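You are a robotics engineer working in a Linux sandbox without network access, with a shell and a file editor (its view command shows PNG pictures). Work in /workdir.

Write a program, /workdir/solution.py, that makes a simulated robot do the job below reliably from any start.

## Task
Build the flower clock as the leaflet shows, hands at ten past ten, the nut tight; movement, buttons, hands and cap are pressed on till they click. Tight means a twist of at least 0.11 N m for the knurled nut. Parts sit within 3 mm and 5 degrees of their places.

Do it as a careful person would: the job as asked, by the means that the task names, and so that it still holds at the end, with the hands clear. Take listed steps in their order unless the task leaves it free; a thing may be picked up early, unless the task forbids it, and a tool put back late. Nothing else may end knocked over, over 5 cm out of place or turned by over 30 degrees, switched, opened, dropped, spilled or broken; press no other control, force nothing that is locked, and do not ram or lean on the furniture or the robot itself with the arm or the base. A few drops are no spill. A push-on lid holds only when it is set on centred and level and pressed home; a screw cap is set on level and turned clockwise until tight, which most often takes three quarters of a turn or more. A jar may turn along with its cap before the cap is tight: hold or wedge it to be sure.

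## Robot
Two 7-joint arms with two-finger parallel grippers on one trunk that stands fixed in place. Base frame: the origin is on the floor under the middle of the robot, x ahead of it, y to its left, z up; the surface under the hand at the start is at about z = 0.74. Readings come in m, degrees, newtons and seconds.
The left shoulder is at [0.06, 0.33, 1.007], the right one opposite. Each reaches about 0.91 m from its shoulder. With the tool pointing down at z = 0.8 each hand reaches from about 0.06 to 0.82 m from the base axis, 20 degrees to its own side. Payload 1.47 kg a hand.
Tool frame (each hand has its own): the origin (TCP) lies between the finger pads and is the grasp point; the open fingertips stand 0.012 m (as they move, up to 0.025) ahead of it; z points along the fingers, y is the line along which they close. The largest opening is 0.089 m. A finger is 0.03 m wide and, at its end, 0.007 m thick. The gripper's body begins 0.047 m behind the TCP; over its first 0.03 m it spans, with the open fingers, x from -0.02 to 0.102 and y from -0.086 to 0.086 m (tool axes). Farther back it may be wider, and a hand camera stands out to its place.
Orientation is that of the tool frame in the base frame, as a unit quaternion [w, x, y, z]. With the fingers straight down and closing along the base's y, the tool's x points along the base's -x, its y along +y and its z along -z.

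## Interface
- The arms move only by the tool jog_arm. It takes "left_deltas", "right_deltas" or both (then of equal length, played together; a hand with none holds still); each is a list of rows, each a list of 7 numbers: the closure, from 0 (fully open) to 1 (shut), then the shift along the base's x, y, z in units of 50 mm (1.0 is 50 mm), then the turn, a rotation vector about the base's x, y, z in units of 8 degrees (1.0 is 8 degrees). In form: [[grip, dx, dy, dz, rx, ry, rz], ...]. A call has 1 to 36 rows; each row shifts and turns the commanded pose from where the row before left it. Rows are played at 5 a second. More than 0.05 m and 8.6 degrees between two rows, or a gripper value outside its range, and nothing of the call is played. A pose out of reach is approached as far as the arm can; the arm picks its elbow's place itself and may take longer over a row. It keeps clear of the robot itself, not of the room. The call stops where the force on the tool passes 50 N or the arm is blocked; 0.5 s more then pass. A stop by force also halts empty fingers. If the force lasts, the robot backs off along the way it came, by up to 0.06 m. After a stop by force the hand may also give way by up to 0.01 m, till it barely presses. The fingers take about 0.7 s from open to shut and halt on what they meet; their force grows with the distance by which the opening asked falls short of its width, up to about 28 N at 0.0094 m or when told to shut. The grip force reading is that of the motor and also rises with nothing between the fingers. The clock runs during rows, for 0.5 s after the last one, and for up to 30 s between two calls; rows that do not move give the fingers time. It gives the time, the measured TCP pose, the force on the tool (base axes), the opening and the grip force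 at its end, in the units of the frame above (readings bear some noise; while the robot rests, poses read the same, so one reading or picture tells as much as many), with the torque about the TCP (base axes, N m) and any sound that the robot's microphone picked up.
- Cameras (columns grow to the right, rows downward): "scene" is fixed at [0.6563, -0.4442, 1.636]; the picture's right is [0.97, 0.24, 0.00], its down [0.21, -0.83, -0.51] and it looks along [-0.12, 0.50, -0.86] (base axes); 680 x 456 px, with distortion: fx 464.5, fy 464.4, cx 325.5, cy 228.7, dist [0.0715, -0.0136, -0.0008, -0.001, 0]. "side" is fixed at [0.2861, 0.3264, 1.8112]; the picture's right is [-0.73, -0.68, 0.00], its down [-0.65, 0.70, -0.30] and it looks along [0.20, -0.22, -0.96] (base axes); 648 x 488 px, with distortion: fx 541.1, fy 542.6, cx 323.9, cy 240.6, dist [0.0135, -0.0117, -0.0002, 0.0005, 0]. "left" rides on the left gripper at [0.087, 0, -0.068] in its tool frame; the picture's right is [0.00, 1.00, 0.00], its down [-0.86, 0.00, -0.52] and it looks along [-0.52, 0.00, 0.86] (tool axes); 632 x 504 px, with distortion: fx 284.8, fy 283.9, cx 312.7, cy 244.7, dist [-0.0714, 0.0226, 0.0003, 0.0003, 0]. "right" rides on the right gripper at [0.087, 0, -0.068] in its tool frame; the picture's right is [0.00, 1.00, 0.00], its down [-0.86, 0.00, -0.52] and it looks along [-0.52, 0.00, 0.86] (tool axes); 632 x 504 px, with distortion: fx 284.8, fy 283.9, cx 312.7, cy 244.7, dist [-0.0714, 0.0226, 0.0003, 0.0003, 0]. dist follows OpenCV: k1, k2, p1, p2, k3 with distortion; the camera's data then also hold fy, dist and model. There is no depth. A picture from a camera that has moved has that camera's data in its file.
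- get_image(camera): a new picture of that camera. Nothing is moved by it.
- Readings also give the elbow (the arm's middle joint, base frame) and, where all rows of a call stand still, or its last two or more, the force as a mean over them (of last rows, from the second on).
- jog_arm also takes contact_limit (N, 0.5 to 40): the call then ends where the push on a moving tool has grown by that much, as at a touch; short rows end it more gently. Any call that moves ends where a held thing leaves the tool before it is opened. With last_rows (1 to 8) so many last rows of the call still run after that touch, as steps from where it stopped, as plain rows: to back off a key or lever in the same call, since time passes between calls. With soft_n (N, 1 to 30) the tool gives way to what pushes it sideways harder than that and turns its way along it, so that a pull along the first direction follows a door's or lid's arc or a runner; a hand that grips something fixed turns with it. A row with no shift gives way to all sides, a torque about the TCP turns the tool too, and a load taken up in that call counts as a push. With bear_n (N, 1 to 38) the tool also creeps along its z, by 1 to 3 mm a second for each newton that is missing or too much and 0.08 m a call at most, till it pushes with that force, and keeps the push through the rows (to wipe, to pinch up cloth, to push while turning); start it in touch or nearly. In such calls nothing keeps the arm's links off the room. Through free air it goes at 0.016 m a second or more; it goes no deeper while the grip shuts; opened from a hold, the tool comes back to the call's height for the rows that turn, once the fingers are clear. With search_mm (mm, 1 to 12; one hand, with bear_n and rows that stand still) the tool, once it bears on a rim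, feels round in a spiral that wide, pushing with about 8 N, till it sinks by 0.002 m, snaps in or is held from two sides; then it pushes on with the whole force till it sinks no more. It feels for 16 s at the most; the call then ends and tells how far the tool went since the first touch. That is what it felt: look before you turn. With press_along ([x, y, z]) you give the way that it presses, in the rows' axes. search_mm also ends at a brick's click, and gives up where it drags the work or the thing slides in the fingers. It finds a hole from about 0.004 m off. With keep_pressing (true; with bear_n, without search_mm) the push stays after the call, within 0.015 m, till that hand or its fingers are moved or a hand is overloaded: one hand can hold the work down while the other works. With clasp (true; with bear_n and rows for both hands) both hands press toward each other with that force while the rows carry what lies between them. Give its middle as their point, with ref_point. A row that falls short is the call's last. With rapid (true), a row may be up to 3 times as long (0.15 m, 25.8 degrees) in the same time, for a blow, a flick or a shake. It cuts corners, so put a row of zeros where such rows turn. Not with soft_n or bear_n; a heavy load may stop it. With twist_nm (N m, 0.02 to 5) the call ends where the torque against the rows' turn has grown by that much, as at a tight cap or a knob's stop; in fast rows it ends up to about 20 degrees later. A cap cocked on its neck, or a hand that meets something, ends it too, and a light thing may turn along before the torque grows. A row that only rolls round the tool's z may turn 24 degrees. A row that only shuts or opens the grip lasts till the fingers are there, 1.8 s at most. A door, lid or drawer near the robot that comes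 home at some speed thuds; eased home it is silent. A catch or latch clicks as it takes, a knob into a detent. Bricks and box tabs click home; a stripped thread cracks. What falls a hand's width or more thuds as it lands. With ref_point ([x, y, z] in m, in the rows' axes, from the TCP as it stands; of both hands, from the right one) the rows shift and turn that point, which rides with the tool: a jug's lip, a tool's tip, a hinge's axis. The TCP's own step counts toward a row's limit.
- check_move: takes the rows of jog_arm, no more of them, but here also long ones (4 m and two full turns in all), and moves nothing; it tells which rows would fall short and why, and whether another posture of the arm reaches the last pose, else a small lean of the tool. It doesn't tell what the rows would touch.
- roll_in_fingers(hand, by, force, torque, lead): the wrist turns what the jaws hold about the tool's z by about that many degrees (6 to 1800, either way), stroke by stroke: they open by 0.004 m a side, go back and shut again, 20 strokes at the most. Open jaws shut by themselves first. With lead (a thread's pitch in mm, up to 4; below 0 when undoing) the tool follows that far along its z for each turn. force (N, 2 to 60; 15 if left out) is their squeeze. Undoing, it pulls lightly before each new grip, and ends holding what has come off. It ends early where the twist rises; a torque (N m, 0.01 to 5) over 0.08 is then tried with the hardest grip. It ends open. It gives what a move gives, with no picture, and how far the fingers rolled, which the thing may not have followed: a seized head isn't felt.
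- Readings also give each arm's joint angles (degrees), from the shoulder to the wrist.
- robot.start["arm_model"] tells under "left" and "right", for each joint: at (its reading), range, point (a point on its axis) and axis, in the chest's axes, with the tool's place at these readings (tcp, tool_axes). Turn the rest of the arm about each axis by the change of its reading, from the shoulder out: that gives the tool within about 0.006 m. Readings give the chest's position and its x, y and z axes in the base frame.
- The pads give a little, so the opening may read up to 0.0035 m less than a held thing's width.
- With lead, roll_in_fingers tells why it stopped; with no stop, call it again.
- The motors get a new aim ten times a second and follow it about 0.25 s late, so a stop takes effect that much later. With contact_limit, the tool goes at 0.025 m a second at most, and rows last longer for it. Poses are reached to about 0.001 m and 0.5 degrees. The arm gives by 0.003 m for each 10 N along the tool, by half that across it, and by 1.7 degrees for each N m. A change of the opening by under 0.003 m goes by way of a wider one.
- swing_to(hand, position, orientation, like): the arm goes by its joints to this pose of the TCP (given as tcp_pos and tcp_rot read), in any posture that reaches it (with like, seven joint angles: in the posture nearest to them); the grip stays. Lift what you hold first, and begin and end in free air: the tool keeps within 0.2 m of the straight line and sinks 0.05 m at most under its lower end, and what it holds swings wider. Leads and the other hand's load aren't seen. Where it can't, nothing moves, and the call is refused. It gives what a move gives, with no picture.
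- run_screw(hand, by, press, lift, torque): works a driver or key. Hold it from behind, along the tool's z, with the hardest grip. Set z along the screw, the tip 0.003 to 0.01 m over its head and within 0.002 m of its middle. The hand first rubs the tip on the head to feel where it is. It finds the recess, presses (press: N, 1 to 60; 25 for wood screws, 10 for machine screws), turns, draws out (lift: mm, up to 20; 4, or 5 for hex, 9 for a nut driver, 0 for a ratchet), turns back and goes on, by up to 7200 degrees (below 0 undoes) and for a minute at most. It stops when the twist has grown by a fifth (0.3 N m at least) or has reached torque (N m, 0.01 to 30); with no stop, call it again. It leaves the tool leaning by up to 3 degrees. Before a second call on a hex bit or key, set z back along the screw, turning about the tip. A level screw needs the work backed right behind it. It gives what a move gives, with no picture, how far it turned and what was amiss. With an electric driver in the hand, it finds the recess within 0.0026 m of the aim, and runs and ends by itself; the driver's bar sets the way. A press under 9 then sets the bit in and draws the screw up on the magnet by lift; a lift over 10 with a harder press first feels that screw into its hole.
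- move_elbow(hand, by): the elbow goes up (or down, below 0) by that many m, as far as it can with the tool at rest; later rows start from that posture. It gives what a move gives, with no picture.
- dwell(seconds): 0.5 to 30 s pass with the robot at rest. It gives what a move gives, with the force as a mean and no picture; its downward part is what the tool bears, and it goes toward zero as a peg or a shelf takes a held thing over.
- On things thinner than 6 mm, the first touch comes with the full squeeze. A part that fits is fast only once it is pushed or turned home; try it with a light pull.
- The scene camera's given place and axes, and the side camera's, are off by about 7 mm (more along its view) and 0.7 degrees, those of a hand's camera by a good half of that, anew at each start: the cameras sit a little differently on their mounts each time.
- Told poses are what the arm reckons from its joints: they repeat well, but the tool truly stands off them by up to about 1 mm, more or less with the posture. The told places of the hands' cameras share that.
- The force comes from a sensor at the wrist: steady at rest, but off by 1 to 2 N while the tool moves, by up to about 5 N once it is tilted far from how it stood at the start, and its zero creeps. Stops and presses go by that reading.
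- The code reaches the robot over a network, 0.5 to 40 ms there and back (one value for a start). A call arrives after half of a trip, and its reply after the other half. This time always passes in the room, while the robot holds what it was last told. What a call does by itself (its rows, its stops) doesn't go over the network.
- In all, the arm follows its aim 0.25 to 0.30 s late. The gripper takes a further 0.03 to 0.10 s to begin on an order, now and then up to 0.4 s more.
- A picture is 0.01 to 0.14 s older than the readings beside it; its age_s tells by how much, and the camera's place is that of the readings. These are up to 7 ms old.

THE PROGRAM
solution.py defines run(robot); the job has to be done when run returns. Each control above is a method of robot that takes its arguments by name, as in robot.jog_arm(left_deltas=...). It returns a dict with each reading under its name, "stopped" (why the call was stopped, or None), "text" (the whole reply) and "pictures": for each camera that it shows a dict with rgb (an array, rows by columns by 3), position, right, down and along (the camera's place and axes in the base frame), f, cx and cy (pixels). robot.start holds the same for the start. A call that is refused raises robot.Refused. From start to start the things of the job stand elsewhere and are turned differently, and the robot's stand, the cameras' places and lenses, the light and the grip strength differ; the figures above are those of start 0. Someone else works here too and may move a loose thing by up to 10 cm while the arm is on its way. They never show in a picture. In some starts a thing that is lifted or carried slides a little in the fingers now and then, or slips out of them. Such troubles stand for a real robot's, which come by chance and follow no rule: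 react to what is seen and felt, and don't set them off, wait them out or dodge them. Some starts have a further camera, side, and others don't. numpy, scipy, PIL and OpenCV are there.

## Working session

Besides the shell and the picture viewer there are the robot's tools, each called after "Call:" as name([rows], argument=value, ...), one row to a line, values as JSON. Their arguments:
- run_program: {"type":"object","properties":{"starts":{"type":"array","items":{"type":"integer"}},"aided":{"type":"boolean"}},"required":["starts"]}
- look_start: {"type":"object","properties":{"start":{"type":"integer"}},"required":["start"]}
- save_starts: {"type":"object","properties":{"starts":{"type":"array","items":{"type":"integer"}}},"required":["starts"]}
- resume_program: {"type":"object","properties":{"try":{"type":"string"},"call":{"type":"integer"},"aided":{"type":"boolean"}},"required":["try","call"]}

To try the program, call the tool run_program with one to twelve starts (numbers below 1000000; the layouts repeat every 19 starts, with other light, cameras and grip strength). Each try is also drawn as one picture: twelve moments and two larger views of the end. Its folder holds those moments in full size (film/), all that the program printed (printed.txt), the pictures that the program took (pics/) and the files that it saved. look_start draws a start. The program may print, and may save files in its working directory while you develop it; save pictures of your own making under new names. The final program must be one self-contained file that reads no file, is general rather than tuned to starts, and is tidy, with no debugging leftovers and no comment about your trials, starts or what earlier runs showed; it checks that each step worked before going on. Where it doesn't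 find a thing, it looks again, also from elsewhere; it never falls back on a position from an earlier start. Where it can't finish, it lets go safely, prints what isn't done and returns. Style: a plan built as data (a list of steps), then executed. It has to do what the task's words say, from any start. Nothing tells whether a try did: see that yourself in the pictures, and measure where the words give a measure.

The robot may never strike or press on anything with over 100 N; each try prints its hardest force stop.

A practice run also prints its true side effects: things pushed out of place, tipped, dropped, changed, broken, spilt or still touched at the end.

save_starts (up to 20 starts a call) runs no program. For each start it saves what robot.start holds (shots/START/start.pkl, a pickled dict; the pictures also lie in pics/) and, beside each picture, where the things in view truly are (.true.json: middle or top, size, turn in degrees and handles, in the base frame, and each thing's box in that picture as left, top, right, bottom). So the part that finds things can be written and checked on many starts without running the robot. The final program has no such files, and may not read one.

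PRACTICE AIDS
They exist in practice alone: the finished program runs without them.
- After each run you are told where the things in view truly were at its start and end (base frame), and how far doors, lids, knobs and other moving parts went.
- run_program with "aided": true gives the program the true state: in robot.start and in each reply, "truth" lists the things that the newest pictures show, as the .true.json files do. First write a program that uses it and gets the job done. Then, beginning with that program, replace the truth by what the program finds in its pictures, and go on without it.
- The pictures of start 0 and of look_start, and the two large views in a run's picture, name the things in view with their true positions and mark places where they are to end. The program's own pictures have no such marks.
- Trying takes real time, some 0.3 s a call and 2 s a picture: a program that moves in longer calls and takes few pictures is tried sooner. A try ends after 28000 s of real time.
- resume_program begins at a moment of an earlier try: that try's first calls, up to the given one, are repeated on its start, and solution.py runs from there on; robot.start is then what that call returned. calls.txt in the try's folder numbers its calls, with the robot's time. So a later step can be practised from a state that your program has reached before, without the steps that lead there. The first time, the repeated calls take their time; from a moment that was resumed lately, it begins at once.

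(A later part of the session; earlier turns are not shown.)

```bash
cd /workdir && sed -n 980,1385p solution.py
```

```text
class Trouble(Exception):
    """Something went wrong that another attempt may mend."""


@dataclass
class Load:
    """A part in the fingers; its pose is in the tool's frame."""
    kind: Kind
    grip: Grip
    pose: Pose

    def __post_init__(self):
        self.as_taken = self.pose


def tool_yaw(tool):
    return azimuth(tool.R[:, 1]) - 90


class Arm:
    """One arm with its gripper and camera. Its pose is kept in the frame in which its camera is told."""

    def __init__(self, robot, hand):
        self.robot, self.hand = robot, hand
        self.side = 1 if hand == "left" else -1
        self.shoulder = np.array([0.06, 0.33 * self.side, 1.007])
        self.home = np.array([0.34, 0.47 * self.side, 1.0])
        self.bias, self.correction = np.zeros(3), None
        self.opening, self.load, self.sounds, self.popped = OPEN, None, [], False
        self.free_push = self.free_twist = 0.0
        self.read(robot.start)

    def read(self, reply):
        w, x, y, z = reply[self.hand + "_tcp_rot"]
        self.pose = Pose(self.bias + reply[self.hand + "_tcp_pos"], Rotation.from_quat([x, y, z, w]).as_matrix())
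        self.width = max(reply[self.hand + "_gripper_width"], 0.0)
        self.squeeze = reply[self.hand + "_grasp_force"]
        self.push = reply[self.hand + "_wrist_force"][2]
        self.twist = reply[self.hand + "_ft_torque"][2]
        self.roll = reply[self.hand + "_joint angles"][6]
        self.elbow = reply[self.hand + "_elbow"] - self.shoulder
        self.time, self.stopped = reply["time"], reply.get("stopped")
        self.sounds += re.findall("snap|pop", str(reply.get("heard")))
        self.popped |= "pop" in self.sounds

    def look(self):
        view = HandView(self.robot.get_image(camera=self.hand)["pictures"][self.hand], self.width, self.correction)
        self.bias += 0.4 * (view.tool.p - self.pose.p)
        self.pose = view.tool
        return view

    def holds(self):
        lost = "left the tool" in str(self.stopped)
        return abs(self.width - self.load.grip.width) < 3 * MM and self.squeeze > 0.8 and not lost

    @property
    def clicked(self):
        return self.sounds[-1:] == ["snap"]

    def rows(self, shift=(0, 0, 0), rotation=(0, 0, 0), step=40 * MM, turn_step=8.4):
        count = int(np.ceil(max(np.linalg.norm(shift) / step, np.linalg.norm(rotation) / turn_step, 1)))
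        row = np.r_[1 - self.opening / OPEN, np.array(shift) / ROW_SHIFT / count, np.array(rotation) / ROW_TURN / count]
        return [row.tolist()] * count

    def rows_between(self, start, goal, step=40 * MM):
        return self.rows(goal.p - start.p, turn_of(goal.R @ start.R.T), step)

    def play(self, rows, **limits):
        """Plays rows; tells whether one of the limits ended them."""
        for first in range(0, len(rows), 36):
            self.read(self.robot.jog_arm(**{self.hand + "_deltas": rows[first:first + 36]}, **limits))
            if self.load and not self.holds():
                self.load = None
                raise Trouble("the part slipped out of the fingers")
            if self.stopped and not limits:
                raise Trouble(self.stopped)
            if self.stopped:
                return True
        return False

    def rest(self, count=3):
        self.play(self.rows() * count)

    def move(self, goal, step=20 * MM):
        self.play(self.rows_between(self.pose, goal, step) + self.rows())

    def shift(self, by, step=20 * MM):
        self.play(self.rows(by, step=step) + self.rows())

    def feel(self, by, limit=2.0, step=2 * MM, aside=None):
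        """Moves, after a small step aside, till the tool meets something; tells whether it did."""
        rows = [] if aside is None else self.rows(aside, step=step)
        return self.play(rows + self.rows(by, step=step) + self.rows(), contact_limit=limit)

    def weave(self, radius, limit, petals=4, sink=0.0):
        """Goes to and fro in a rosette, sinking at each petal; ends where the tool is held back."""
        rosette = [heading(90 * k) * radius * np.sin(np.pi * k) - UP * sink * np.ceil(k)
                   for k in np.arange(8 * petals + 1) / 8]
        self.play([self.rows(step)[0] for step in np.diff(rosette, axis=0)], contact_limit=limit)

    def wiggle(self, radius, force):
        """Rubs across what is below, so that the load finds its hole."""
        self.shift(self.downward * GIVE * force)
        self.weave(radius, force + 2)

    def caught(self):
        """Tells by a light pull whether the load is fast to something."""
        self.ease()
        self.play(self.rows(UP * 3 * MM) + self.rows() * 3)
        caught = self.push < self.free_push - 1.3
        self.shift(-UP * 3 * MM)
        return caught

    def open_to(self, opening):
        self.opening, self.load = min(opening, OPEN), None
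        self.play(self.rows())

    def close_on(self, load):
        self.opening = load.grip.width - 4.5 * MM if load.grip.gentle else 0.0
        self.free_twist = self.twist
        self.play(self.rows())
        self.load = load
        if not self.holds():
            self.load = None
            raise Trouble("the fingers did not close on the part")

    def grip_higher(self, by):
        """Takes a new grip on a load that stands on something."""
        load = self.load
        self.open_to(load.grip.width + 6 * MM)
        self.shift(UP * by)
        self.close_on(replace(load, pose=load.pose.shifted(UP * by)))

    @property
    def downward(self):
        """The way to move for a push straight down."""
        return -UP - OUTWARD_DRIFT * heading(azimuth(self.pose.p - self.shoulder))

    def ease(self):
        """Backs off till the tool hardly presses."""
        for _ in range(3):
            if self.push - self.free_push < 1.2:
                break
            self.shift(-self.downward * 0.9 * GIVE * (self.push - self.free_push))

    def wrist(self, tool):
        return tool.p - WRIST_BEHIND_TCP * tool.R[:, 2] - self.shoulder

    def stretch(self, tool):
        """The distance from the shoulder to the end of the forearm, which lies beside the tool's axis."""
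        x, y, z = self.wrist(tool) @ tool.R
        return np.hypot(np.hypot(x, y) - WRIST_OFFSET, z)

    def roll_at(self, tool):
        """The last joint's angle at a pose, with the elbow straight up."""
        return wrap(180 + self.side * (tool_yaw(tool) - azimuth(self.wrist(tool))))

    def upright_at(self, point, roll):
        """The tool pointing straight down at a point, with the last joint at roll."""
        return Pose(point, pointing_down(azimuth(point - self.shoulder) + self.side * (roll - 180)))

    def spin_to(self, goal):
        """The turn about the vertical that leads to a goal within the last joint's range."""
        roll = self.roll + wrap(self.roll_at(self.pose) - self.roll)
        sweep = wrap(azimuth(self.wrist(goal)) - azimuth(self.wrist(self.pose)))
        return self.side * (self.roll_at(goal) - roll) + sweep

    def strain(self, tool):
        """A cost for being near either end of the arm's reach or of the last joint's range, or across the body."""
        reach, radius = self.stretch(tool), flat(self.wrist(tool))
        roll, across = abs(self.roll_at(tool)), -self.side * tool.p[1]
        if reach > LONGEST_REACH or radius < 0.2 or roll > 152 or across > 0.27:
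            return np.inf
        return (max(reach - 0.6, 0) / 0.008 + max(0.25 - radius, 0) / 0.008 + max(roll - 115, 0) / 5
                + max(across - 0.12, 0) / 0.02)

    def straightness(self, tool):
        """A cost for leaning the tool into line with the forearm, where the wrist's joints would spin round."""
        wrist, reach = self.wrist(tool), self.stretch(tool)
        sag = np.arccos(np.clip((FOREARM ** 2 + reach ** 2 - UPPER_ARM ** 2) / (2 * FOREARM * reach), -1, 1))
        dip = np.degrees(sag - np.arctan2(wrist[2], flat(wrist) - WRIST_OFFSET)) + 13
        _, across, above = tool.R[:, 2] @ turn(UP * azimuth(wrist)) @ turn((0, dip, 0))
        return 30 * max(0.45 - np.hypot(across, min(above, 0)), 0)

    @property
    def askew(self):
        """Whether the elbow has drifted far to one side, or the wrist has spun round."""
        drift = abs(self.elbow @ heading(azimuth(self.wrist(self.pose)) + 90))
        return drift > 0.06 or abs(wrap(self.roll - self.roll_at(self.pose))) > 75

    def within_reach(self, tool):
        """A pose, drawn toward the shoulder if it is too far from it."""
        excess = self.stretch(tool) - LONGEST_REACH - 3 * MM
        return tool.shifted(-heading(azimuth(self.wrist(tool))) * 1.05 * max(excess, 0))

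    def travel(self, way_out, way_in):
        """Goes through two lists of poses, between which the tool turns; tells whether it arrived."""
        spin = self.spin_to(way_in[-1])
        start, end = way_out[-1], way_in[0]
        rest = turn_of(turn(-UP * spin) @ end.R @ start.R.T)
        between = [Pose(start.p + share * (end.p - start.p), turn(UP * spin * share) @ turn(rest * share) @ start.R)
                   for share in np.linspace(0, 1, int(abs(spin) / 100) + 2)[1:-1]]
        path, rows = [self.pose, *way_out, *between, *way_in], []
        for a, b in zip(path, path[1:]):
            if np.linalg.norm(b.p - a.p) > 0.1 * MM or not np.allclose(a.R, b.R):
                lifting = b is way_out[0]
                rows += self.rows_between(a, b, 20 * MM if lifting else 40 * MM) + self.rows() * lifting
        self.play(rows + self.rows())
        self.free_push, miss = self.push, way_in[-1].inverse() * self.pose
        return np.linalg.norm(miss.p) < 6 * MM and np.linalg.norm(turn_of(miss.R)) < 4

    def swing(self, goal):
        """Goes by its joints to a pose, arriving with the elbow straight up; tells whether there was a way."""
        x, y, z, w = Rotation.from_matrix(goal.R).as_quat().tolist()
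        like = [-self.side * azimuth(self.wrist(goal)), 10, 0, 100, 0, 70, float(self.roll_at(goal))]
        try:
            reply = self.robot.swing_to(hand=self.hand, position=goal.p.tolist(), orientation=[w, x, y, z], like=like)
        except self.robot.Refused:
            return False
        self.read(reply)
        return True


# ---------------------------------------------------------------- choosing grasps and placings

TRAVEL_HEIGHT = 68 * MM     # of the fingertips and their load over the mat
GRIPPER_BODY = np.vstack([box((-22, 22), (-86, -60, -30, 0, 30, 60, 86), (-47,)), box((60, 102), (-24, 0, 24), (-47,)),
                          box((-38, 38, 80, 117), (-40, 0, 40), (-77,))]
                         + [circle(55 * MM, -z * MM, count=12) for z in (110, 170, 250)])


def finger_points(width, play):
    """Points on the fingers while they open and close on a width: first the tips, then higher up."""
    inner, outer = width / 2 / MM, (width / 2 + play) / MM
    spans = (inner + 1, inner + 6, outer + 6)
    points = np.vstack([box((-12, -6, 0, 6, 12), spans, (0,)), box((-17, 17), spans, (-4, -13, -22, -31, -41)),
                        box((-9, 0, 9), (outer + 12.8,), (-13,)), box((-17, 0, 17), (outer + 19,), (-38,))])
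    return np.vstack([points, points * (1, -1, 1)]) + (0, 0, tip_reach(width))


@dataclass
class Grasp:
    arm: Arm
    load: Load
    tool: Pose
    play: float
    on_ground: bool             # its height is set by what lies under the fingertips


class Planner:
    """Weighs poses of the tool against the scene, in which one thing may be left out.
    A tight planner keeps narrower margins, tries finer steps and disregards doubtful things."""

    def __init__(self, scene, without=None, tight=False):
        self.scene, self.tight = scene, tight
        solids = scene.solids(lambda thing: thing is not without and not (tight and thing.doubtful))
        self.heights = stamp(scene.fixed, solids)
        self.near, self.wide, self.far = (cv2.dilate(self.heights, disc(size)) for size in (1 if tight else 3, 7, 9))

    def sinking(self, tool, fingers, clearance=0.0):
        """How far the tool must rise to be clear, and a cost for how narrowly it is clear then."""
        fingers, body = tool(fingers), tool(GRIPPER_BODY)
        under = cells(fingers)
        rise = max((self.near[under] - fingers[:, 2]).max() + clearance,
                   (self.far[cells(body)] - body[:, 2]).max() + 3 * MM, 0)
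        return rise, np.clip((self.wide[under] - fingers[:, 2] - rise) / MM, 0, 6).max()

    def grasps(self, arm, thing, grip):
        """The ways in which an arm can take a grip on a thing, with their costs."""
        play = min(grip.play, 3 * MM) if self.tight else grip.play
        fingers, pose, sites = finger_points(grip.width, play), thing.pose, grip.sites
        axes, floor = pose.R, grip.floor
        if thing.kind.round and not thing.upright or grip in thing.kind.edgewise:
            axes, floor = np.eye(3), None
            if pose.tilt < 165:
                sites = [(sites[0][0], azimuth(pose.R[:, 2]) + flip + 90 * grip.by_faces) for flip in (0, 180)]
        leans, offsets = (np.linspace(min(values), max(values), 3 * len(values) - 2) if self.tight else values
                          for values in (grip.leans, grip.offsets))
        for (site, yaw), lean, offset in itertools.product(sites, leans, offsets):
            R = axes @ pointing_down(yaw, lean)
            tool = Pose(pose(site) - R @ (offset * MM, 0, tip_reach(grip.width) - grip.bite), R)
            strain = arm.strain(tool)
            if strain == np.inf:
                continue
            rise, narrow = self.sinking(tool, fingers, grip.clearance)
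            if floor is not None:
                rise = max(rise, floor + grip.clearance - (pose.inverse() * tool)(fingers)[:, 2].min())
            bite = grip.bite - rise * np.cos(np.radians(lean))
            along = offset * MM - rise * np.sin(np.radians(lean))
            if bite >= grip.least_bite and (abs(along) < 11 * MM or grip.by_corners):
                tool = tool.shifted(UP * rise)
                askew_on_stand = grip.gentle and not grip.by_corners and yaw % 90 != 0
                cost = (strain + narrow + 6 * (grip.bite - bite) / (grip.bite - grip.least_bite) + abs(along) / (3 * MM)
                        + max(lean / 6, -lean / 4) + abs(arm.spin_to(tool)) / 50 + 12 * askew_on_stand)
                load = Load(thing.kind, grip, tool.inverse() * pose)
                yield cost, Grasp(arm, load, tool, play, rise > 0 or grip.by_corners)

    @cached_property
    def bare(self):
        """The planner for the same scene without its loose things."""
        scene = copy.copy(self.scene)
        scene.things = []
        return Planner(scene, tight=self.tight)

    def fittings(self, arm, load, seat):
        """The poses on the clock that the arm can give its load at a seat, with their costs. A loose thing
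        in the way only adds to the cost: it may have been misread, and the tool is lowered by feel."""
        fingers = finger_points(load.grip.width, 3.5 * MM)
        short_of_seat = 3 * MM if load.kind.tumbles else 1 * MM + max(-load.pose.inverse()(fingers)[:, 2].min(), 2 * MM)
        for yaw in range(0, 360 if load.kind.round else 1, 15):
            target = seat * Pose.level((0, 0, 0), yaw)
            tool = self.scene.clock.pose * target * load.pose.inverse()
            for planner, surcharge in ((self, 0), (self.bare, 15)):
                rise, narrow = planner.sinking(tool.shifted(UP * short_of_seat), fingers)
                if rise < 0.5 * MM:
                    yield arm.strain(tool) + narrow + surcharge, tool, target
                    break

    @cached_property
    def free_spot(self):
        """A bare place on the mat that both arms reach."""
        bare = (abs(self.heights - self.scene.mat_height) < 0.5 * MM).astype(np.uint8)
        room = cv2.distanceTransform(bare, cv2.DIST_L2, 5) * CELL
        reach = np.hypot(GRID[..., 0] - 0.06, abs(GRID[..., 1]) + 0.33)
        merit = np.minimum(room, 65 * MM) - 0.3 * np.maximum(reach - 0.65, 0) - 0.01 * reach
        return GRID[np.unravel_index(merit.argmax(), merit.shape)] + UP * self.scene.mat_height

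    def set_downs(self, arm, load):
        """Poses of the tool that leave its load on a stand of its own or else at the free spot, upright
        or on its side, with their costs."""
        kind, fingers = load.kind, finger_points(load.grip.width, 4 * MM)
        for stand, yaw in itertools.product(kind.stands, range(0, 360, 15)):
            place = self.scene.board * stand * Pose.level((0, 0, 0), yaw)
            tool = place * Pose(load.pose.p, load.as_taken.R).inverse()
            drop, narrow = self.sinking(tool, fingers)
            if self.heights[cells(place.p)] < place.p[2] + 0.5 * MM:
                yield arm.strain(tool) + 3 * drop / MM + narrow, tool.shifted(UP * drop)
        for lean, yaw in itertools.product(() if kind.stands else LEANS + (60, 66), range(0, 360, 20)):
            R = pointing_down(yaw, lean)
            part = Thing(kind, Pose((0, 0, 0), R) * load.pose)
            if part.pose.tilt > kind.steepest:
                continue
            tipping = part.pose.tilt / 5 if part.pose.tilt < 42 else 20 + abs(part.pose.tilt - 85) / 3
            lowest = min(solid[:, 2].min() for solid in part.body)
            tool = Pose(self.free_spot - (*part.middle[:2], lowest), R)
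            drop, narrow = self.sinking(tool, fingers)
            if drop < 8 * MM:
                cost = arm.strain(tool) + arm.straightness(tool) + tipping + drop / MM + narrow + abs(lean) / 15
                yield cost, tool.shifted(UP * drop)

    def drags(self, arm, thing):
        """Poses of the shut fingers on top of a thing, with their costs and the way to a roomier place close by."""
        points, fingers = np.vstack(thing.body), finger_points(0, 0)
        level = abs(self.heights - points[:, 2].min()) < 4 * MM
        room = cv2.distanceTransform(level.astype(np.uint8), cv2.DIST_L2, 5) * CELL
        ways = [heading(direction) * 16 * MM for direction in range(0, 360, 15)]
        way = max(ways, key=lambda way: room[cells(thing.middle + np.outer([0.3, 0.6, 1, 1.3], way))].sum())
        top = np.r_[thing.middle[:2], points[:, 2].max() + tip_reach(0)]
        for yaw, x, y in itertools.product(range(0, 360, 15), (0, 6, -6, 11, -11), (0, 3, -3, 6, -6)):
            R = pointing_down(yaw)
            tool = Pose(top - R @ (x * MM, y * MM, 0), R)
            blocked = sum(self.sinking(tool.shifted(share * way - UP * MM), fingers)[0] for share in (0, 0.5, 1))
            yield arm.strain(tool) + 3 * blocked / MM + abs(x) / 6 + abs(y) / 2 + abs(arm.spin_to(tool)) / 50, tool, way

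    def best_grasp(self, arms, thing, seat, surcharge):
        """The cheapest grasp that lets an arm fit the thing at a seat or, failing that, bring it to the free spot."""
        kind = thing.kind
        ready = thing.upright and (not kind.stands or self.scene.on_stand(thing))
        grips = [kind.grip] * ready + [kind.carry, *kind.flatwise]
        if thing.pose.tilt > 45 and not kind.round:
            grips = [grip for grip in kind.edgewise if abs(thing.pose.R[2] @ heading(grip.sites[0][1] + 90)) < 0.35]
        elif abs(thing.pose.tilt - 90) < 20:
            grips += kind.edgewise
        options = [(cost + surcharge(grasp) + 18 * (grip is not kind.grip) + 30 * (grip.by_faces or grip.by_corners),
                    grasp) for grip in grips for arm in arms for cost, grasp in self.grasps(arm, thing, grip)]
        best, best_cost, endings = None, np.inf, {}
        for cost, grasp in sorted(options, key=lambda option: option[0]):
            if cost >= best_cost:
                break
            arm, load = grasp.arm, grasp.load
            key = (arm, load.grip, *np.round(load.pose.p / MM), *np.round(load.pose.R[:, 2 if kind.round else 0], 1))
            if key not in endings:
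                ways = self.fittings(arm, load, seat) if load.grip is kind.grip else self.set_downs(arm, load)
                endings[key] = min((way[0] for way in ways), default=np.inf)
            if cost + endings[key] < best_cost:
                best, best_cost = grasp, cost + endings[key]
        return best

    def viewpoints(self, arm, thing, goal):
        """Poses of the open tool over its goal from which the camera has a clear sight of a thing, with their costs."""
        fingers, top = finger_points(OPEN, 0), thing.middle + UP * thing.kind.height / 2
        others = [Pose(goal.p, pointing_down(yaw, lean)) for yaw in range(0, 360, 30) for lean in (0, 24, 48)]
        for option, extra in itertools.product([goal] + others, (0, 50 * MM, 110 * MM)):
            tool = Pose((*option.p[:2], self.scene.mat_height + TRAVEL_HEIGHT + 26 * MM + extra), option.R)
            sight = top + np.linspace(0, 0.5, 40)[:, None] * (tool(CAMERA_MOUNT.p) - top)
            blocked = np.clip((self.near[cells(sight)] - sight[:, 2]).max() / MM, 0, 10)
            if self.sinking(tool, fingers)[0] == 0:
                turned = np.linalg.norm(turn_of(option.R @ goal.R.T))
                strain = arm.strain(tool) + arm.straightness(tool) * (option is not goal)
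                yield 0.3 * strain + 2 * blocked + turned / 25 + extra / (25 * MM), tool


# ---------------------------------------------------------------- doing the steps

SURVEY = [(0.42, 0.38), (0.68, 0.36), (0.40, -0.30), (0.66, -0.28), (0.64, 0.0), (0.40, 0.05)]
```

```bash
cd /workdir && sed -n 1385,1760p solution.py
```

```text
SURVEY = [(0.42, 0.38), (0.68, 0.36), (0.40, -0.30), (0.66, -0.28), (0.64, 0.0), (0.40, 0.05)]
SEARCH_ROLLS = (-120, 60, -30)  # each search for a missing part looks from another side
WIGGLES = np.array([1.2, 1.6, 2.2, 3.0]) * MM
TIGHT, WRIST_RANGE = 0.17, 150
PATIENCE = 900                  # seconds, after which a step gets no further attempt


def cheapest(options, trouble):
    """The option whose cost, its first entry, is least."""
    best = min(options, key=lambda option: option[0], default=[np.inf])
    if best[0] == np.inf:
        raise Trouble(trouble)
    return best


class Builder:
    """Carries out steps, one arm at a time, while the other waits at the side."""

    def __init__(self, robot, plan):
        self.left, self.right = Arm(robot, "left"), Arm(robot, "right")
        self.arm = self.left
        self.scene = Scene()
        self.loose = [step.kind for step in plan]
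        self.base, self.fitted, self.clock_home = CASE, [], None
        self.bad_grasps = []
        self.mishaps = (Trouble, robot.Refused, ValueError, cv2.error)     # the last two: a picture that fits nothing
        self.searches = 0       # that have failed in the present step
        self.set_downs = 0      # in the present step
        self.offered = False    # whether the present step's part may have been left on its seat
        self.top = None         # which way its top points, where that was felt and cannot be seen

    # ------------------------------------------------------------ getting about

    def use(self, arm):
        if arm is not self.arm:
            self.park()
            self.arm = arm

    def park(self, roll=0.0):
        """Takes the arm to its waiting place at the side."""
        arm = self.arm
        home = arm.upright_at(arm.home, roll)
        if not self.swing(home):
            arm.travel([arm.pose], [home])
            arm.swing(home)

    def swing(self, goal):
        """Rises, and swings to high over a goal; tells whether there was a way."""
        arm = self.arm
        start, end = (self.drawn_back(tool.shifted(UP * max(SWINGING_HEIGHT - tool.p[2], 0)))
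                      for tool in (arm.pose, goal))
        if arm.pose.p[2] < SWINGING_HEIGHT - 5 * MM or flat(start.p - arm.pose.p) > 5 * MM:
            arm.travel([self.lifted(arm.pose)], [arm.within_reach(start)])
        return arm.swing(arm.within_reach(end))

    def lifted(self, tool):
        """A pose, raised if need be till the fingers and their load clear all that stands on the board."""
        points = np.vstack([tool(finger_points(30 * MM, 0)), *self.load_solids(tool)])
        mat = self.scene.mat_height if self.scene.board else NOMINAL_MAT_HEIGHT
        return self.arm.within_reach(tool.shifted(UP * max(mat + TRAVEL_HEIGHT - points[:, 2].min(), 0)))

    def drawn_back(self, tool):
        """A pose, drawn back if need be to where the tool can turn without brushing the leaflet."""
        board = self.scene.board
        return tool.shifted(-board.R[:, 0] * max(board.inverse()(tool.p)[0] - 0.08, 0)) if board else tool

    def go(self, goal):
        """Brings the tool over a goal, at the travelling height or above; a posture gone askew is set right first."""
        arm, end = self.arm, self.lifted(goal)
        for again in (False, True):
            start = self.lifted(arm.pose)
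            near = flat(end.p - start.p) < 60 * MM and np.linalg.norm(turn_of(end.R @ start.R.T)) < 20
            if again or arm.askew and not (near or arm.load):
                self.swing(end)
                start, near = arm.pose, False
            way_out, way_in = ([], []) if near else ([self.drawn_back(start)], [self.drawn_back(end)])
            if arm.travel([start, *way_out], [*way_in, end]):
                return
        raise Trouble("the arm fell short")

    def look_from(self, arm, tool):
        self.use(arm)
        arm.opening = arm.opening if arm.load else OPEN
        self.go(tool)
        return arm.look()

    # ------------------------------------------------------------ finding things

    def survey(self):
        """Looks over the table, finds where the cameras truly sit, and enters all that is seen."""
        scene, seen = self.scene, []
        for self.arm in (self.right, self.left):
            self.park(-145)
        for roll in (-145, -60, 60):
            for x, y in SURVEY:
                arm = self.left if y > 0.2 else self.right
                seen.append((arm, self.look_from(arm, arm.upright_at((x, y, 1.0), roll))))
            if scene.locate_board([view for _, view in seen]):
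                break
        else:
            raise Trouble("the work board was not found")
        for _, view in seen:
            scene.note(scene.detect(view, [DIAL, CASE]))
        mat_height = np.mean([self.calibrate(self.right, self.find(CASE)),
                              self.calibrate(self.left, self.find(DIAL)) - DIAL_STAND.p[2]])
        views = [HandView(view.picture, view.width, arm.correction) for arm, view in seen]
        scene.locate_board(views, mat_height, 0.1 * MM)
        scene.clock = self.find(CASE)
        scene.forget(scene.clock)
        self.clock_home = scene.clock.pose.p
        for view in views:
            scene.note(scene.detect(view, [MOVEMENT]))
        for view in views:
            scene.note(scene.detect(view, self.small_kinds()))

    def calibrate(self, arm, thing):
        """Finds a camera's correction from a close picture of a large level thing; returns the thing's height."""
        kind = thing.kind
        for roll in (-135, -90, -45):
            view = self.look_from(arm, arm.upright_at(thing.pose.p + UP * (kind.height + 95 * MM), roll))
            pose = roughly(view, kind.shape, [thing.pose.shifted(UP * dz * MM) for dz in (-6, -2, 2, 6)], 25)[0]
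            fit = Fit([view], kind.shape, pose, [5 * MM] * 3 + [1, 1, 2], reaches=(8, 6, 4, 3, 2, 1.5))
            if fit.support > 0.7:
                in_camera = view.camera.inverse() * fit.pose
                arm.correction = camera_correction(view, fit.pose)
                if arm.correction:
                    thing.pose, thing.scale = (view.told * arm.correction * in_camera).levelled(), np.inf
                    return thing.pose.p[2]
            else:
                self.scene.forget(thing)
                thing = self.find(kind, self.lookouts(thing.pose.p))
        raise Trouble(f"the {arm.hand} camera could not be calibrated")

    def small_kinds(self):
        return [kind for kind in dict.fromkeys(self.loose) if kind.small]

    def lookouts(self, near):
        """Arms and poses that between them show the whole work area, those nearest to a point first."""
        board = self.scene.board
        places = [board((x, y, 0.2)) for y in (-0.45, -0.3, -0.15, 0, 0.15, 0.3, 0.42) for x in (-0.16, 0.03, 0.15)]
        for place in sorted(places, key=lambda place: flat(place - near)):
            arm = self.arm if self.arm.load else self.left if place[1] > 0.08 else self.right
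            tool = arm.upright_at(place, SEARCH_ROLLS[self.searches % len(SEARCH_ROLLS)])
            if board.inverse()(place)[0] > 0.1:
                tool = Pose(place - 20 * MM * board.R[:, 0], pointing_down(180, 25))
            if arm.strain(tool) < np.inf:
                yield arm, tool

    def failures(self, thing):
        return sum(flat(bad.tool(bad.load.pose.p) - thing.pose.p) < 20 * MM for bad in self.bad_grasps
                   if bad.load.kind is thing.kind)

    def find(self, kind, lookouts=None):
        """The likeliest loose thing of a kind. The lookouts are gone through till a likely one is known;
        if none are given, it is searched for only when none at all is known."""
        scene = self.scene
        if lookouts is None:
            lookouts = iter(()) if scene.known(kind) else self.lookouts(self.arm.pose.p)
        while all(thing.doubtful or self.failures(thing) > 2 for thing in scene.known(kind)):
            lookout = next(lookouts, None)
            if lookout is None:
                break
            view = self.look_from(*lookout)
            kinds = self.small_kinds() if kind.small else [kind]
            scene.note(scene.detect(view, kinds, fallen=BUTTONS + [kind]))
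        if not scene.known(kind):
            self.searches += 1
            raise Trouble(f"no {kind.name} was found")
        return max(scene.known(kind), key=lambda thing: thing.score - 0.15 * self.failures(thing))

    def inspect(self, thing, planner, goal):
        """A thing as it lies now, seen from over the tool's goal, or None; if tipped, it is seen from two places."""
        viewpoints = list(planner.viewpoints(self.arm, thing, goal))
        view = self.look_from(self.arm, cheapest(viewpoints, f"the {thing.kind.name} cannot be seen")[1])
        thing = self.scene.review(view, self.small_kinds(), thing)
        others = [(cost, tool) for cost, tool in viewpoints
                  if cost < np.inf and flat(tool(CAMERA_MOUNT.p) - view.camera.p) > 40 * MM]
        if thing and 15 < thing.pose.tilt < 165 and others:
            kind, second = thing.kind, self.look_from(self.arm, cheapest(others, "")[1])
            guesses = [thing] + self.scene.detect(second, [kind], thing.middle, 0.0, [kind])
            guesses = [guess.facing(view) if kind.round else guess for guess in guesses]
            fits = [fit_freely([second, view], kind, guess.pose, [], (6, 4, 3, 2, 1.5)) for guess in guesses]
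            thing.pose = best_of(fits).pose
        if thing and thing.kind.round and thing.upright:
            thing.pose = thing.pose.levelled()
        if thing and self.top is not None and thing.pose.R[:, 2] @ self.top < 0:
            thing.pose = thing.turned_over().pose
        return thing

    def load_solids(self, tool):
        load = self.arm.load
        return [tool(load.pose(solid)) for solid in load.kind.body] if load else []

    def note_small_things(self, view):
        view.hidden |= view.mask(self.load_solids(view.tool), 25)
        kinds = self.small_kinds()
        self.scene.note(self.scene.detect(view, kinds, fallen=kinds) if kinds else [])

    def see_clock(self, view, behind=()):
        """Renews the clock's pose from a picture; tells whether it is about where it was."""
        clock, behind = self.scene.clock, [*behind, *self.load_solids(view.tool)]
        guess = roughly(view, clock.kind.shape, [clock.pose.levelled()], 14, behind)[0]
        fit = Fit([view], clock.kind.shape, guess, [3 * MM, 3 * MM, 1.5 * MM, 0.15, 0.15, 4], behind=behind,
                  reaches=(8, 5, 3, 2, 1.5))
        if fit.support > 0.55 and fit.count > 60:
            clock.pose = fit.pose
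        return clock.pose is fit.pose

    def find_clock(self):
        """Looks for the clock from above, unless the loose dial covers it; returns the last picture."""
        scene, clock = self.scene, self.scene.clock
        for arm, tool in self.lookouts(clock.pose.p):
            view = self.look_from(arm, tool)
            view.hidden |= view.mask(self.load_solids(view.tool), 3)
            for thing in scene.detect(view, [self.base]):
                before, clock.pose = clock.pose, thing.pose
                if self.see_clock(view):
                    return view
                clock.pose = before
            dials = scene.detect(view, [DIAL], fallen=[DIAL]) if DIAL in self.loose else []
            if any(flat(dial.pose.p - clock.pose.p) < DIAL.radius + CASE.radius for dial in dials):
                return view
        raise Trouble("the clock was not found")

    def see_load(self, view):
        """Renews the held part's pose; tells whether it sits as it was taken or has slid down between the fingers."""
        load, bare, axes = self.arm.load, view.unmasked(), view.tool.R
        kind, taken = load.kind, view.tool * load.as_taken
        tilt_doubt, yaw_doubt = (0.3, 0.01) if kind.round else (1.5, 1.5)
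        guess = roughly(bare, kind.shape, kind.swivelled(taken), 3)[0]
        fit = Fit([bare], kind.shape, guess, [2 * MM, 1 * MM, 0.4 * MM, 0.3, tilt_doubt, yaw_doubt], axes)
        guesses = [pose.nudged(np.r_[0, 0, 0, axes[:, 1] * tilt])
                   for tilt in (0, -8, 8, -16, 16) for pose in kind.swivelled(taken)]
        guess = roughly(bare, kind.shape, guesses, 24, normal=np.cross(axes[:, 1], UP))[0]
        slid = Fit([bare], kind.shape, guess, [0.6 * MM, 1 * MM, 2 * MM, 0.3, 4, yaw_doubt], axes)
        points = np.vstack(kind.body)
        moved = np.linalg.norm(view.project(slid.pose(points)) - view.project(taken(points)), axis=1).mean()
        if moved > 4 and slid.support > max(fit.support + 0.05, 0.5):
            fit = slid
        if fit.support > 0.4:
            load.pose = view.tool.inverse() * fit.pose
        change = load.as_taken.inverse() * load.pose
        return change.tilt < 12 if load.grip.gentle else np.linalg.norm(change.p) < 3 * MM and change.tilt < 6

    # ------------------------------------------------------------ taking and leaving things

    def plan_grasp(self, thing, seat):
        def surcharge(grasp):
            like = [bad for bad in self.bad_grasps if bad.arm is grasp.arm and flat(bad.tool.p - grasp.tool.p) < 25 * MM
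                    and np.linalg.norm(turn_of(bad.tool.R @ grasp.tool.R.T)) < 25]
            detours = self.set_downs * (grasp.load.grip is not thing.kind.grip)
            return 3 * (grasp.arm is not self.arm) + 6 * len(like) + 25 * detours
        for tight in (False, True):
            planner = Planner(self.scene, thing, tight)
            grasp = planner.best_grasp((self.left, self.right), thing, seat, surcharge)
            if grasp:
                break
        return planner, grasp

    def take(self, step):
        """Ends with the step's part in a hand that can fit it; an awkward one is first brought to a free spot."""
        lookouts = None
        for _ in range(12):
            thing = self.find(step.kind, lookouts)
            lookouts = lookouts or self.lookouts(thing.pose.p)
            planner, grasp = self.plan_grasp(thing, step.seat)
            if grasp is None:
                self.free(thing, step)
                continue
            self.use(grasp.arm)
            if grasp.load.grip is DIAL.grip:
                self.look_ahead(step, grasp)
            self.bad_grasps.append(grasp)
            thing = self.inspect(thing, planner, grasp.tool)
            if thing is None:
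                continue
            self.bad_grasps.pop()
            grasp = self.plan_grasp(thing, step.seat)[1]
            if grasp and grasp.arm is self.arm:
                self.grasp(thing, grasp)
                if grasp.load.grip is step.kind.grip:
                    return
                self.set_down()
        self.searches += 1
        raise Trouble(f"the {step.kind.name} could not be taken")

    def free(self, thing, step):
        """Deals with a thing that cannot be gripped. If it lies under the dial's rim, the clock is pushed a little
        away from it; if on the dial, it is drawn aside; otherwise it is left out of account till it is seen again."""
        scene, clock = self.scene, self.scene.clock
        away = unit((clock.pose.p - thing.pose.p) * (1, 1, 0))
        need = DIAL.radius + 24 * MM - flat(clock.pose.p - thing.pose.p)
        under_rim = self.base is DIAL and need > 5 * MM and thing.pose.p[2] < clock.pose.p[2] - 10 * MM
        on_dial_face = self.base is DIAL and need > 30 * MM and not under_rim
        if under_rim and not thing.doubtful and flat(clock.pose.p + away * need - self.clock_home) < 42 * MM:
            self.push((clock.pose.p - away * DIAL.radius) - UP * 12 * MM, away * need)
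            self.find_clock()
        elif on_dial_face and not thing.doubtful and flat(clock.pose.p - self.clock_home) < 30 * MM:
            self.drag(thing, step)
        else:
            scene.forget(thing)

    def drag(self, thing, step):
        """Draws a thing aside under the shut fingertips, unless a close look shows that it can be gripped.
        The whole clock may slide along, so it is looked for afresh."""
        planner = Planner(self.scene, thing, tight=True)
        options = [(cost + 3 * (arm is not self.arm), arm, tool)
                   for arm in (self.left, self.right) for cost, tool, _ in planner.drags(arm, thing)]
        _, arm, tool = cheapest(options, f"the {step.kind.name} cannot be reached")
        self.use(arm)
        thing = self.inspect(thing, planner, tool)
        if thing and not self.plan_grasp(thing, step.seat)[1]:
            _, tool, way = cheapest(planner.drags(arm, thing), f"the {step.kind.name} cannot be reached")
            arm.opening = 0.0
            self.go(tool)
            arm.move(tool.shifted(UP * 12 * MM))
            if arm.feel(-UP * 17 * MM, 3):
                arm.shift(arm.downward * GIVE * 4)
                arm.feel(way, 10)
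                self.scene.forget(thing)
                self.note_small_things(self.find_clock())

    def push(self, point, by):
        """Pushes with the back of a finger, whose tip is at a point."""
        start, yaw = point - unit(by) * 12 * MM + UP * tip_reach(0), azimuth(by)
        tools = [Pose(start, pointing_down(yaw + side)) for side in (90, -90)]
        options = [(arm.strain(tool) + arm.strain(tool.shifted(by)) + 3 * (arm is not self.arm), arm, tool)
                   for arm in (self.left, self.right) for tool in tools]
        _, arm, tool = cheapest(options, "the place to push from cannot be reached")
        self.use(arm)
        arm.opening = 0.0
        self.go(tool)
        if arm.feel(tool.p - arm.pose.p, step=4 * MM):
            raise Trouble("the fingers met something")
        arm.feel(by + unit(by) * 5 * MM, 8, step=3 * MM)
        arm.shift(-unit(by) * 4 * MM)

    def look_ahead(self, step, grasp):
        """Renews the clock's pose for a part so large that it will hide the clock."""
        if not self.see_clock(self.look_from(grasp.arm, self.fitting(step, grasp.arm, grasp.load)[0])):
            raise Trouble("the clock is not where it was")

    def grasp(self, thing, grasp):
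        arm, load, grip = self.arm, grasp.load, grasp.load.grip
        self.bad_grasps.append(grasp)
        arm.opening = min(grip.width + 2 * grasp.play, OPEN)
        self.go(grasp.tool)
        arm.move(grasp.tool.shifted(UP * 14 * MM))
        lift = min(grip.clearance, 0.8 * MM) + tip_reach(grip.width) - tip_reach(arm.opening)
        by_touch = grasp.on_ground and grip.clearance < 1.5 * MM
        if arm.feel(grasp.tool.p - arm.pose.p - UP * (lift + 2.5 * MM) * by_touch):
            if arm.pose.p[2] + lift - grasp.tool.p[2] > (5 if thing.kind.height > 5 * MM else 3) * MM:
                raise Trouble(f"the fingers met something over the {thing.kind.name}")
            arm.shift(UP * lift)
        elif by_touch:
            arm.move(grasp.tool)
        missed = grasp.tool.p - arm.pose.p
        missed[2] *= not by_touch or abs(missed[2]) > 1.5 * MM
        arm.close_on(Load(load.kind, grip, load.pose.shifted(grasp.tool.R.T @ missed * (1, 0, 1))))
        arm.sounds.clear()
        self.bad_grasps.pop()
        self.scene.forget(thing)

    def release(self):
        arm = self.arm
        arm.open_to(arm.load.grip.width + 7 * MM)

    def set_down(self):
        """Leaves the held part at a spot that is seen to be free."""
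        arm, load, self.offered = self.arm, self.arm.load, False
        self.set_downs += 1
        for _ in range(3):
            options = Planner(self.scene).set_downs(arm, load)
            options = [(cost + abs(arm.spin_to(tool)) / 50, tool) for cost, tool in options]
            tool = cheapest(options, "no place is free")[1]
            self.go(tool)
```

```bash
cd /workdir && sed -n 1760,2095p solution.py
```

```text
            self.go(tool)
            self.note_small_things(arm.look())
            if all(flat(thing.middle - tool(load.pose.p)) > 40 * MM for thing in self.scene.things):
                break
        arm.move(tool.shifted(UP * 20 * MM))
        arm.feel(-UP * 26 * MM, step=3 * MM)
        thing = Thing(load.kind, arm.pose * load.pose, score=2.0)
        thing.pose = thing.pose.levelled() if thing.pose.tilt < 45 else thing.pose
        self.top = None if self.top is None else thing.pose.R[:, 2]
        self.release()
        self.scene.things.append(thing)

    # ------------------------------------------------------------ fitting them

    def gap(self, target):
        """How high the held part is over its place on the clock."""
        return (self.arm.pose * self.arm.load.pose).p[2] - (self.scene.clock.pose * target).p[2]

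    def line_up(self, target, within):
        """Moves the held part, at its height, till the camera shows it nearly over its place; returns the shift
        that is still to be made."""
        arm, kind = self.arm, self.arm.load.kind
        for last in (False, False, True):
            view = arm.look()
            if not self.see_load(view):
                raise Trouble(f"the {kind.name} has slid in the fingers")
            if kind is not DIAL and not self.see_clock(view):
                raise Trouble("the clock is not where it was")
            place, held = self.scene.clock.pose * target, arm.pose * arm.load.pose
            shift, rotation = (place.p - held.p) * (1, 1, 0), turn_of(place.R @ held.R.T)
            rotation *= np.linalg.norm(rotation) > (2 if kind.round else 1.3 if kind.small else 0.8)
            if last or flat(shift) < within and not rotation.any():
                return shift
            arm.move(held.nudged(np.r_[shift, rotation]) * arm.load.pose.inverse())

    def fitting(self, step, arm, load):
        """The pose in which an arm best puts its load on, and the load's place on the clock then."""
        def effort(tool):
            return abs(arm.roll_at(tool) * arm.side - 120) / 15 if step.kind is NUT else abs(arm.spin_to(tool)) / 50
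        options = Planner(self.scene).fittings(arm, load, step.seat)
        return cheapest(((cost + effort(tool), tool, target) for cost, tool, target in options),
                        f"the place of the {step.name} cannot be reached")[1:]

    def bring(self, step):
        """Brings the held part to just over the start of its close fit; returns its place on the clock."""
        arm = self.arm
        tool, target = self.fitting(step, arm, arm.load)
        self.offered = True
        self.go(tool)
        aside = self.line_up(target, 6 * MM)
        if arm.feel(-UP * (self.gap(target) - step.entry - 2.5 * MM), step=5 * MM, aside=aside):
            arm.shift(UP * 3 * MM)
        return target

    def lower(self, step, target):
        """Lowers the held part till it rests on its seat, feeling round for the way if it rests too high."""
        arm = self.arm

        def settles(aside=None):
            tips = arm.pose(finger_points(arm.width, 0))[:, 2].min()
            rest = step.rest + max((arm.pose * arm.load.pose).p[2] - tips, 0)
            if not arm.clicked and not arm.feel(-UP * (self.gap(target) + 5 * MM), step.touch, aside=aside):
                raise Trouble(f"nothing was felt under the {step.name}")
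            return arm.clicked or self.gap(target) < rest + max(2 * MM, (step.entry - rest) / 2)

        for radius in WIGGLES:
            aside = self.line_up(target, 1.2 * MM)
            if arm.load.grip.gentle:
                arm.shift(aside + UP * (step.entry + 2.5 * MM - self.gap(target)))
                arm.weave(radius, 3.5, petals=12, sink=0.4 * MM)
            elif settles(aside):
                return
            else:
                arm.wiggle(radius, min(step.touch, 3))
            if settles():
                return
            if arm.caught():
                break
        raise Trouble(f"the {step.name} would not go on")

    def lay(self, step, target):
        """Nothing is to be done: the part rests on its seat."""

    def press(self, step, target):
        """Presses the part home till it clicks, or till a pull shows it to be fast. Where it does neither,
        the fingertips may be standing on the clock, and they take a higher grip."""
        arm = self.arm
        for attempt, rub in enumerate(WIGGLES[:3]):
            if attempt:
                arm.grip_higher(1.2 * MM)
            for share in (0.5, 1.0, 1.5):
                if share > 1 and not arm.clicked:
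                    arm.wiggle(rub, 3)
                if not arm.clicked:
                    arm.feel(arm.downward * (2 * GIVE * share * step.force + 2 * MM), share * step.force)
            if arm.clicked or arm.caught():
                return
        raise Trouble(f"the {step.name} did not click")

    def screw(self, step, target):
        """Runs the nut down stroke by stroke, leaning on it so that the case cannot turn along, and tightens it."""
        arm = self.arm
        self.check_thread(target)
        for count in range(16):
            arm.shift(arm.downward * GIVE * step.force)
            stroke = arm.rows(rotation=-UP * (WRIST_RANGE + arm.side * arm.roll), turn_step=20)
            tight = arm.play(stroke, twist_nm=0.06) and self.tighten(step)
            arm.ease()
            if tight:
                return
            if count == 0:
                self.check_thread(target)
            self.regrip(target)
        raise Trouble("the nut did not come tight")

    def check_thread(self, target):
        """A nut that has slid down the shaft and is loose there is upside down: it is set aside to be turned over."""
        if self.gap(target) < 2 * MM and not self.arm.caught():
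            self.set_down()
            self.top = -UP
            raise Trouble("the nut is upside down")

    def tighten(self, step):
        """Turns in small steps till the twist is enough; gives up if the wrist's range ends or the twist fades."""
        arm, twists = self.arm, []
        while arm.side * arm.roll > -WRIST_RANGE - 10 and len(twists) < 24:
            slipping = len(twists) > 3 and 0.07 < twists[-1] < twists[-4] + 0.02
            wanted = 2.5 * step.force if slipping else 1.5 * step.force
            arm.shift(arm.downward * GIVE * max(wanted - (arm.push - arm.free_push), 0))
            arm.play(arm.rows(rotation=-UP * 5, turn_step=3) + arm.rows() * 4)
            twists.append(arm.twist - arm.free_twist)
            if twists[-1] > TIGHT and np.mean(twists[-2:]) > 0.8 * TIGHT:
                return True
            if len(twists) > 4 and max(twists[-4:]) < 0.05:
                break
        return False

    def regrip(self, target):
        """Lets the nut go, winds the wrist back, and grips the nut again on its axis."""
        arm, grip = self.arm, self.arm.load.grip
        arm.open_to(grip.width + 10 * MM)
        arm.play(arm.rows(rotation=UP * (WRIST_RANGE - arm.side * arm.roll), turn_step=23) + arm.rows() * 2)
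        nut = self.scene.clock.pose * target
        if not self.see_clock(arm.look(), [nut(solid * (1, 1, 1.6)) for solid in NUT.body]):
            raise Trouble("the clock is not where it was")
        nut = self.scene.clock.pose * target
        tool = Pose(nut.p + UP * (grip.clearance + tip_reach(grip.width)), pointing_down(tool_yaw(arm.pose)))
        arm.move(tool)
        arm.close_on(Load(NUT, grip, tool.inverse() * nut))

    # ------------------------------------------------------------ checking

    def seen_at(self, view, step, height):
        """The step's part as a picture shows it at about a height over its seat."""
        clock, kind = self.scene.clock, step.kind
        place = (clock.pose * step.seat).shifted(UP * height)
        behind = [solid for solid in clock.body if solid[:, 2].max() > place.p[2] + kind.height + 1 * MM]
        spread = [0.5 * MM, 0.5 * MM, 2 * MM, 0.01, 0.01, 0.01 if kind.round else 4]
        reaches = (4, 3, 2, 1.5) if kind.small else (8, 5, 3, 2, 1.5)
        place = roughly(view, kind.shape, kind.swivelled(place), 2, behind)[0] if kind.swivel else place
        return judge(view, kind, Fit([view], kind.shape, place, spread, behind=behind, reaches=reaches), behind)

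    def on_seat(self, step, heights=(0,)):
        """The step's part, if it is seen on its seat or at one of the heights over it."""
        arm, clock = self.arm, self.scene.clock
        for turned in (0, 70, 70):
            place = clock.pose * step.seat
            spin = -turned * arm.side * np.sign(arm.roll)
            self.go(Pose(place.p if turned else arm.pose.p, turn(UP * spin) @ arm.pose.R))
            view = arm.look()
            if step.kind is DIAL or self.see_clock(view, [place(solid) for solid in step.kind.body]):
                seen = best_of(self.seen_at(view, step, height) for height in heights)
                enough = 0.6 if step.kind in (NUT, BRASS_WASHER) else 0.75 * FOUND
                slack = 8 * MM if step.kind is DIAL else 2.5 * MM      # the case may have shifted unseen under the dial
                if seen.score > enough and flat(seen.pose.p - (clock.pose * step.seat).p) < slack:
                    return seen
        return None

    def confirm(self, step, seen):
        """Whether the step's part, as seen, is in its place; if so, it is taken for a part of the clock."""
        if seen is None:
            return False
        miss, loose = (self.scene.clock.pose * step.seat).inverse() * seen.pose, step.fasten is Builder.lay
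        if loose and abs(miss.p[2]) > 3.5 * MM or abs(miss.yaw) > (3 if loose else 5):
            return False
        self.add_to_clock(step.kind, seen.pose if step.kind is DIAL else seen.pose * Pose(-miss.p))
        return True

    def add_to_clock(self, kind, pose):
        clock = self.scene.clock
        if kind is DIAL:
            below = pose.inverse() * Pose((*pose.p[:2], clock.pose.p[2]), clock.pose.R)
            self.fitted = [(CASE, below)] + [(part, below * seat) for part, seat in self.fitted]
            self.base, clock.pose = DIAL, pose
        else:
            self.fitted.append((kind, clock.pose.inverse() * pose))
        clock.kind = assembly(self.base, self.fitted)
        self.loose.remove(kind)
        self.scene.things = [thing for thing in self.scene.things if thing.kind in self.loose]

    def let_go(self):
        """Leaves what the hand holds at a free spot, or where it is if it is fast there, and raises the hand."""
        arm = self.arm
        if arm.load and not arm.caught():
            self.set_down()
        arm.open_to(min(arm.width + 8 * MM, OPEN))
        self.go(arm.pose)

    def take_in_place(self, step, thing):
        """Grips the step's part where it was left, on or over its seat."""
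        planner = Planner(self.scene)
        options = planner.grasps(self.arm, thing, step.kind.grip)
        grasp = cheapest(options, f"the {step.name} cannot be reached")[1]
        self.grasp(thing, grasp)

    def push_down(self, step):
        """Pushes a washer that hangs on the shaft onto its seat, with a fingertip on either side of the shaft."""
        arm, seat = self.arm, self.scene.clock.pose * step.seat
        arm.opening = 13 * MM
        tool = Pose(seat.p + UP * (step.kind.height + tip_reach(arm.opening)), pointing_down(tool_yaw(arm.pose)))
        self.go(tool)
        if arm.feel(tool.p - arm.pose.p, 3, step=3 * MM) and arm.pose.p[2] > tool.p[2] + 3 * MM:
            arm.wiggle(2 * MM, 2)
            arm.feel(tool.p - arm.pose.p, 5)
        self.go(tool)

    def left_over_seat(self, step):
        """The step's part, if an earlier attempt has left it on or over its seat."""
        place = self.scene.clock.pose * step.seat
        options = [(arm.strain(tool) + 3 * (arm is not self.arm), arm, tool)
                   for arm in (self.left, self.right) for lean in (0, 24)
                   for tool in [Pose(place.p, pointing_down(azimuth(place.p - arm.shoulder) + 180, lean))]]
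        self.look_from(*cheapest(options, f"the place of the {step.name} cannot be reached")[1:])
        return self.on_seat(step, np.arange(0, 21, 4) * MM)

    def carry_out(self, step):
        """Does one step, in several attempts if need be; tells whether it is done."""
        fast, self.offered, self.top, self.searches, self.set_downs = False, False, None, 0, 0
        deadline = self.arm.time + PATIENCE
        for attempt in range(8):
            if self.searches == len(SEARCH_ROLLS) or self.arm.time > deadline:
                break
            try:
                seen = None
                if attempt:
                    self.let_go()
                    overview = self.find_clock()
                    seen = self.left_over_seat(step) if self.offered else None
                    if seen and step.kind.grip.gentle:
                        self.push_down(step)
                        seen = self.left_over_seat(step)
                    if fast and self.confirm(step, seen):
                        return True
                    if not seen:
                        self.note_small_things(overview)
                fast, target = step.fasten is Builder.lay, step.seat
                if seen:
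                    self.take_in_place(step, seen)
                else:
                    self.take(step)
                    target = self.bring(step)
                self.lower(step, target)
                step.fasten(self, step, target)
                fast = True
                self.release()
                if self.confirm(step, self.on_seat(step)):
                    return True
                print(f"{step.name}: it is not seen in its place")
            except self.mishaps as trouble:
                print(f"{step.name}: {trouble}")
        return False

    def withdraw(self):
        """Empties the hand, in the last resort onto what lies under it, and takes it clear of the work."""
        for last in (False, False, True):
            try:
                if last and self.arm.load:
                    self.arm.feel(-UP * 0.18, step=5 * MM)
                    self.release()
                self.let_go()
                return self.park()
            except self.mishaps as trouble:
                print(trouble)


# ---------------------------------------------------------------- the plan

@dataclass
class Step:
    """One part to be fitted. Seats are given on the case until the dial is on, and on the dial after that."""
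    name: str
    kind: Kind
    seat: Pose
    entry: float                # the height over the seat at which the part starts onto its close fit
    fasten: object              # the builder's method that makes it fast
    force: float = 0.0
    touch: float = 2.0          # the force at which lowering it ends
    rest: float = 0.0           # the height over the seat at which it then stands


def make_plan():
    """The steps of the leaflet, in its order."""
    def on_shaft(height, hour=0.0):
        return Pose.level(UP * height * MM, -30 * hour)

    buttons = [Step(f"{BUTTONS[hour % 4].name} at {hour or 12}", BUTTONS[hour % 4], Pose(on_dial(hour, PEG_CIRCLE)),
                    3.7 * MM, Builder.press, force=10, touch=4) for hour in range(12)]
    return [
        Step("movement", MOVEMENT, on_shaft(9), 4.4 * MM, Builder.press, force=20, touch=3),
        Step("rubber washer", RUBBER_WASHER, on_shaft(23.1), 15.2 * MM, Builder.lay),
        Step("dial", DIAL, on_shaft(32), 19.8 * MM, Builder.lay, touch=2.5),
        Step("brass washer", BRASS_WASHER, on_shaft(0), 6.3 * MM, Builder.lay),
        Step("nut", NUT, on_shaft(1.8), 4.5 * MM, Builder.screw, force=8, rest=4.5 * MM),
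        *buttons,
        Step("hour hand", HOUR_HAND, on_shaft(11, 10 + 10 / 60), 5 * MM, Builder.press, force=10, touch=3),
        Step("minute hand", MINUTE_HAND, on_shaft(16, 10 / 5), 5.5 * MM, Builder.press, force=10, touch=3),
        Step("cap", CAP, on_shaft(22), 5 * MM, Builder.press, force=10, touch=7),
    ]


def run(robot):
    plan = make_plan()
    builder = Builder(robot, plan)
    try:
        builder.survey()
        while plan and builder.carry_out(plan[0]):
            plan.pop(0)
    except builder.mishaps as trouble:
        print(trouble)
    builder.withdraw()
    undone = [step.name for step in plan] + ["a part that came off"] * (builder.left.popped or builder.right.popped)
    print("Not done: " + ", ".join(undone) if undone else "The clock is built.")
```

```bash
cd /workdir && cp -r src v/src_run035 && cp solution.py v/solution_run035.py && python -m pyflakes solution.py 2>&1 | head; grep -n "truth\|log.txt\|open(" solution.py | head
```

```text
python3.13: No module named pyflakes
```

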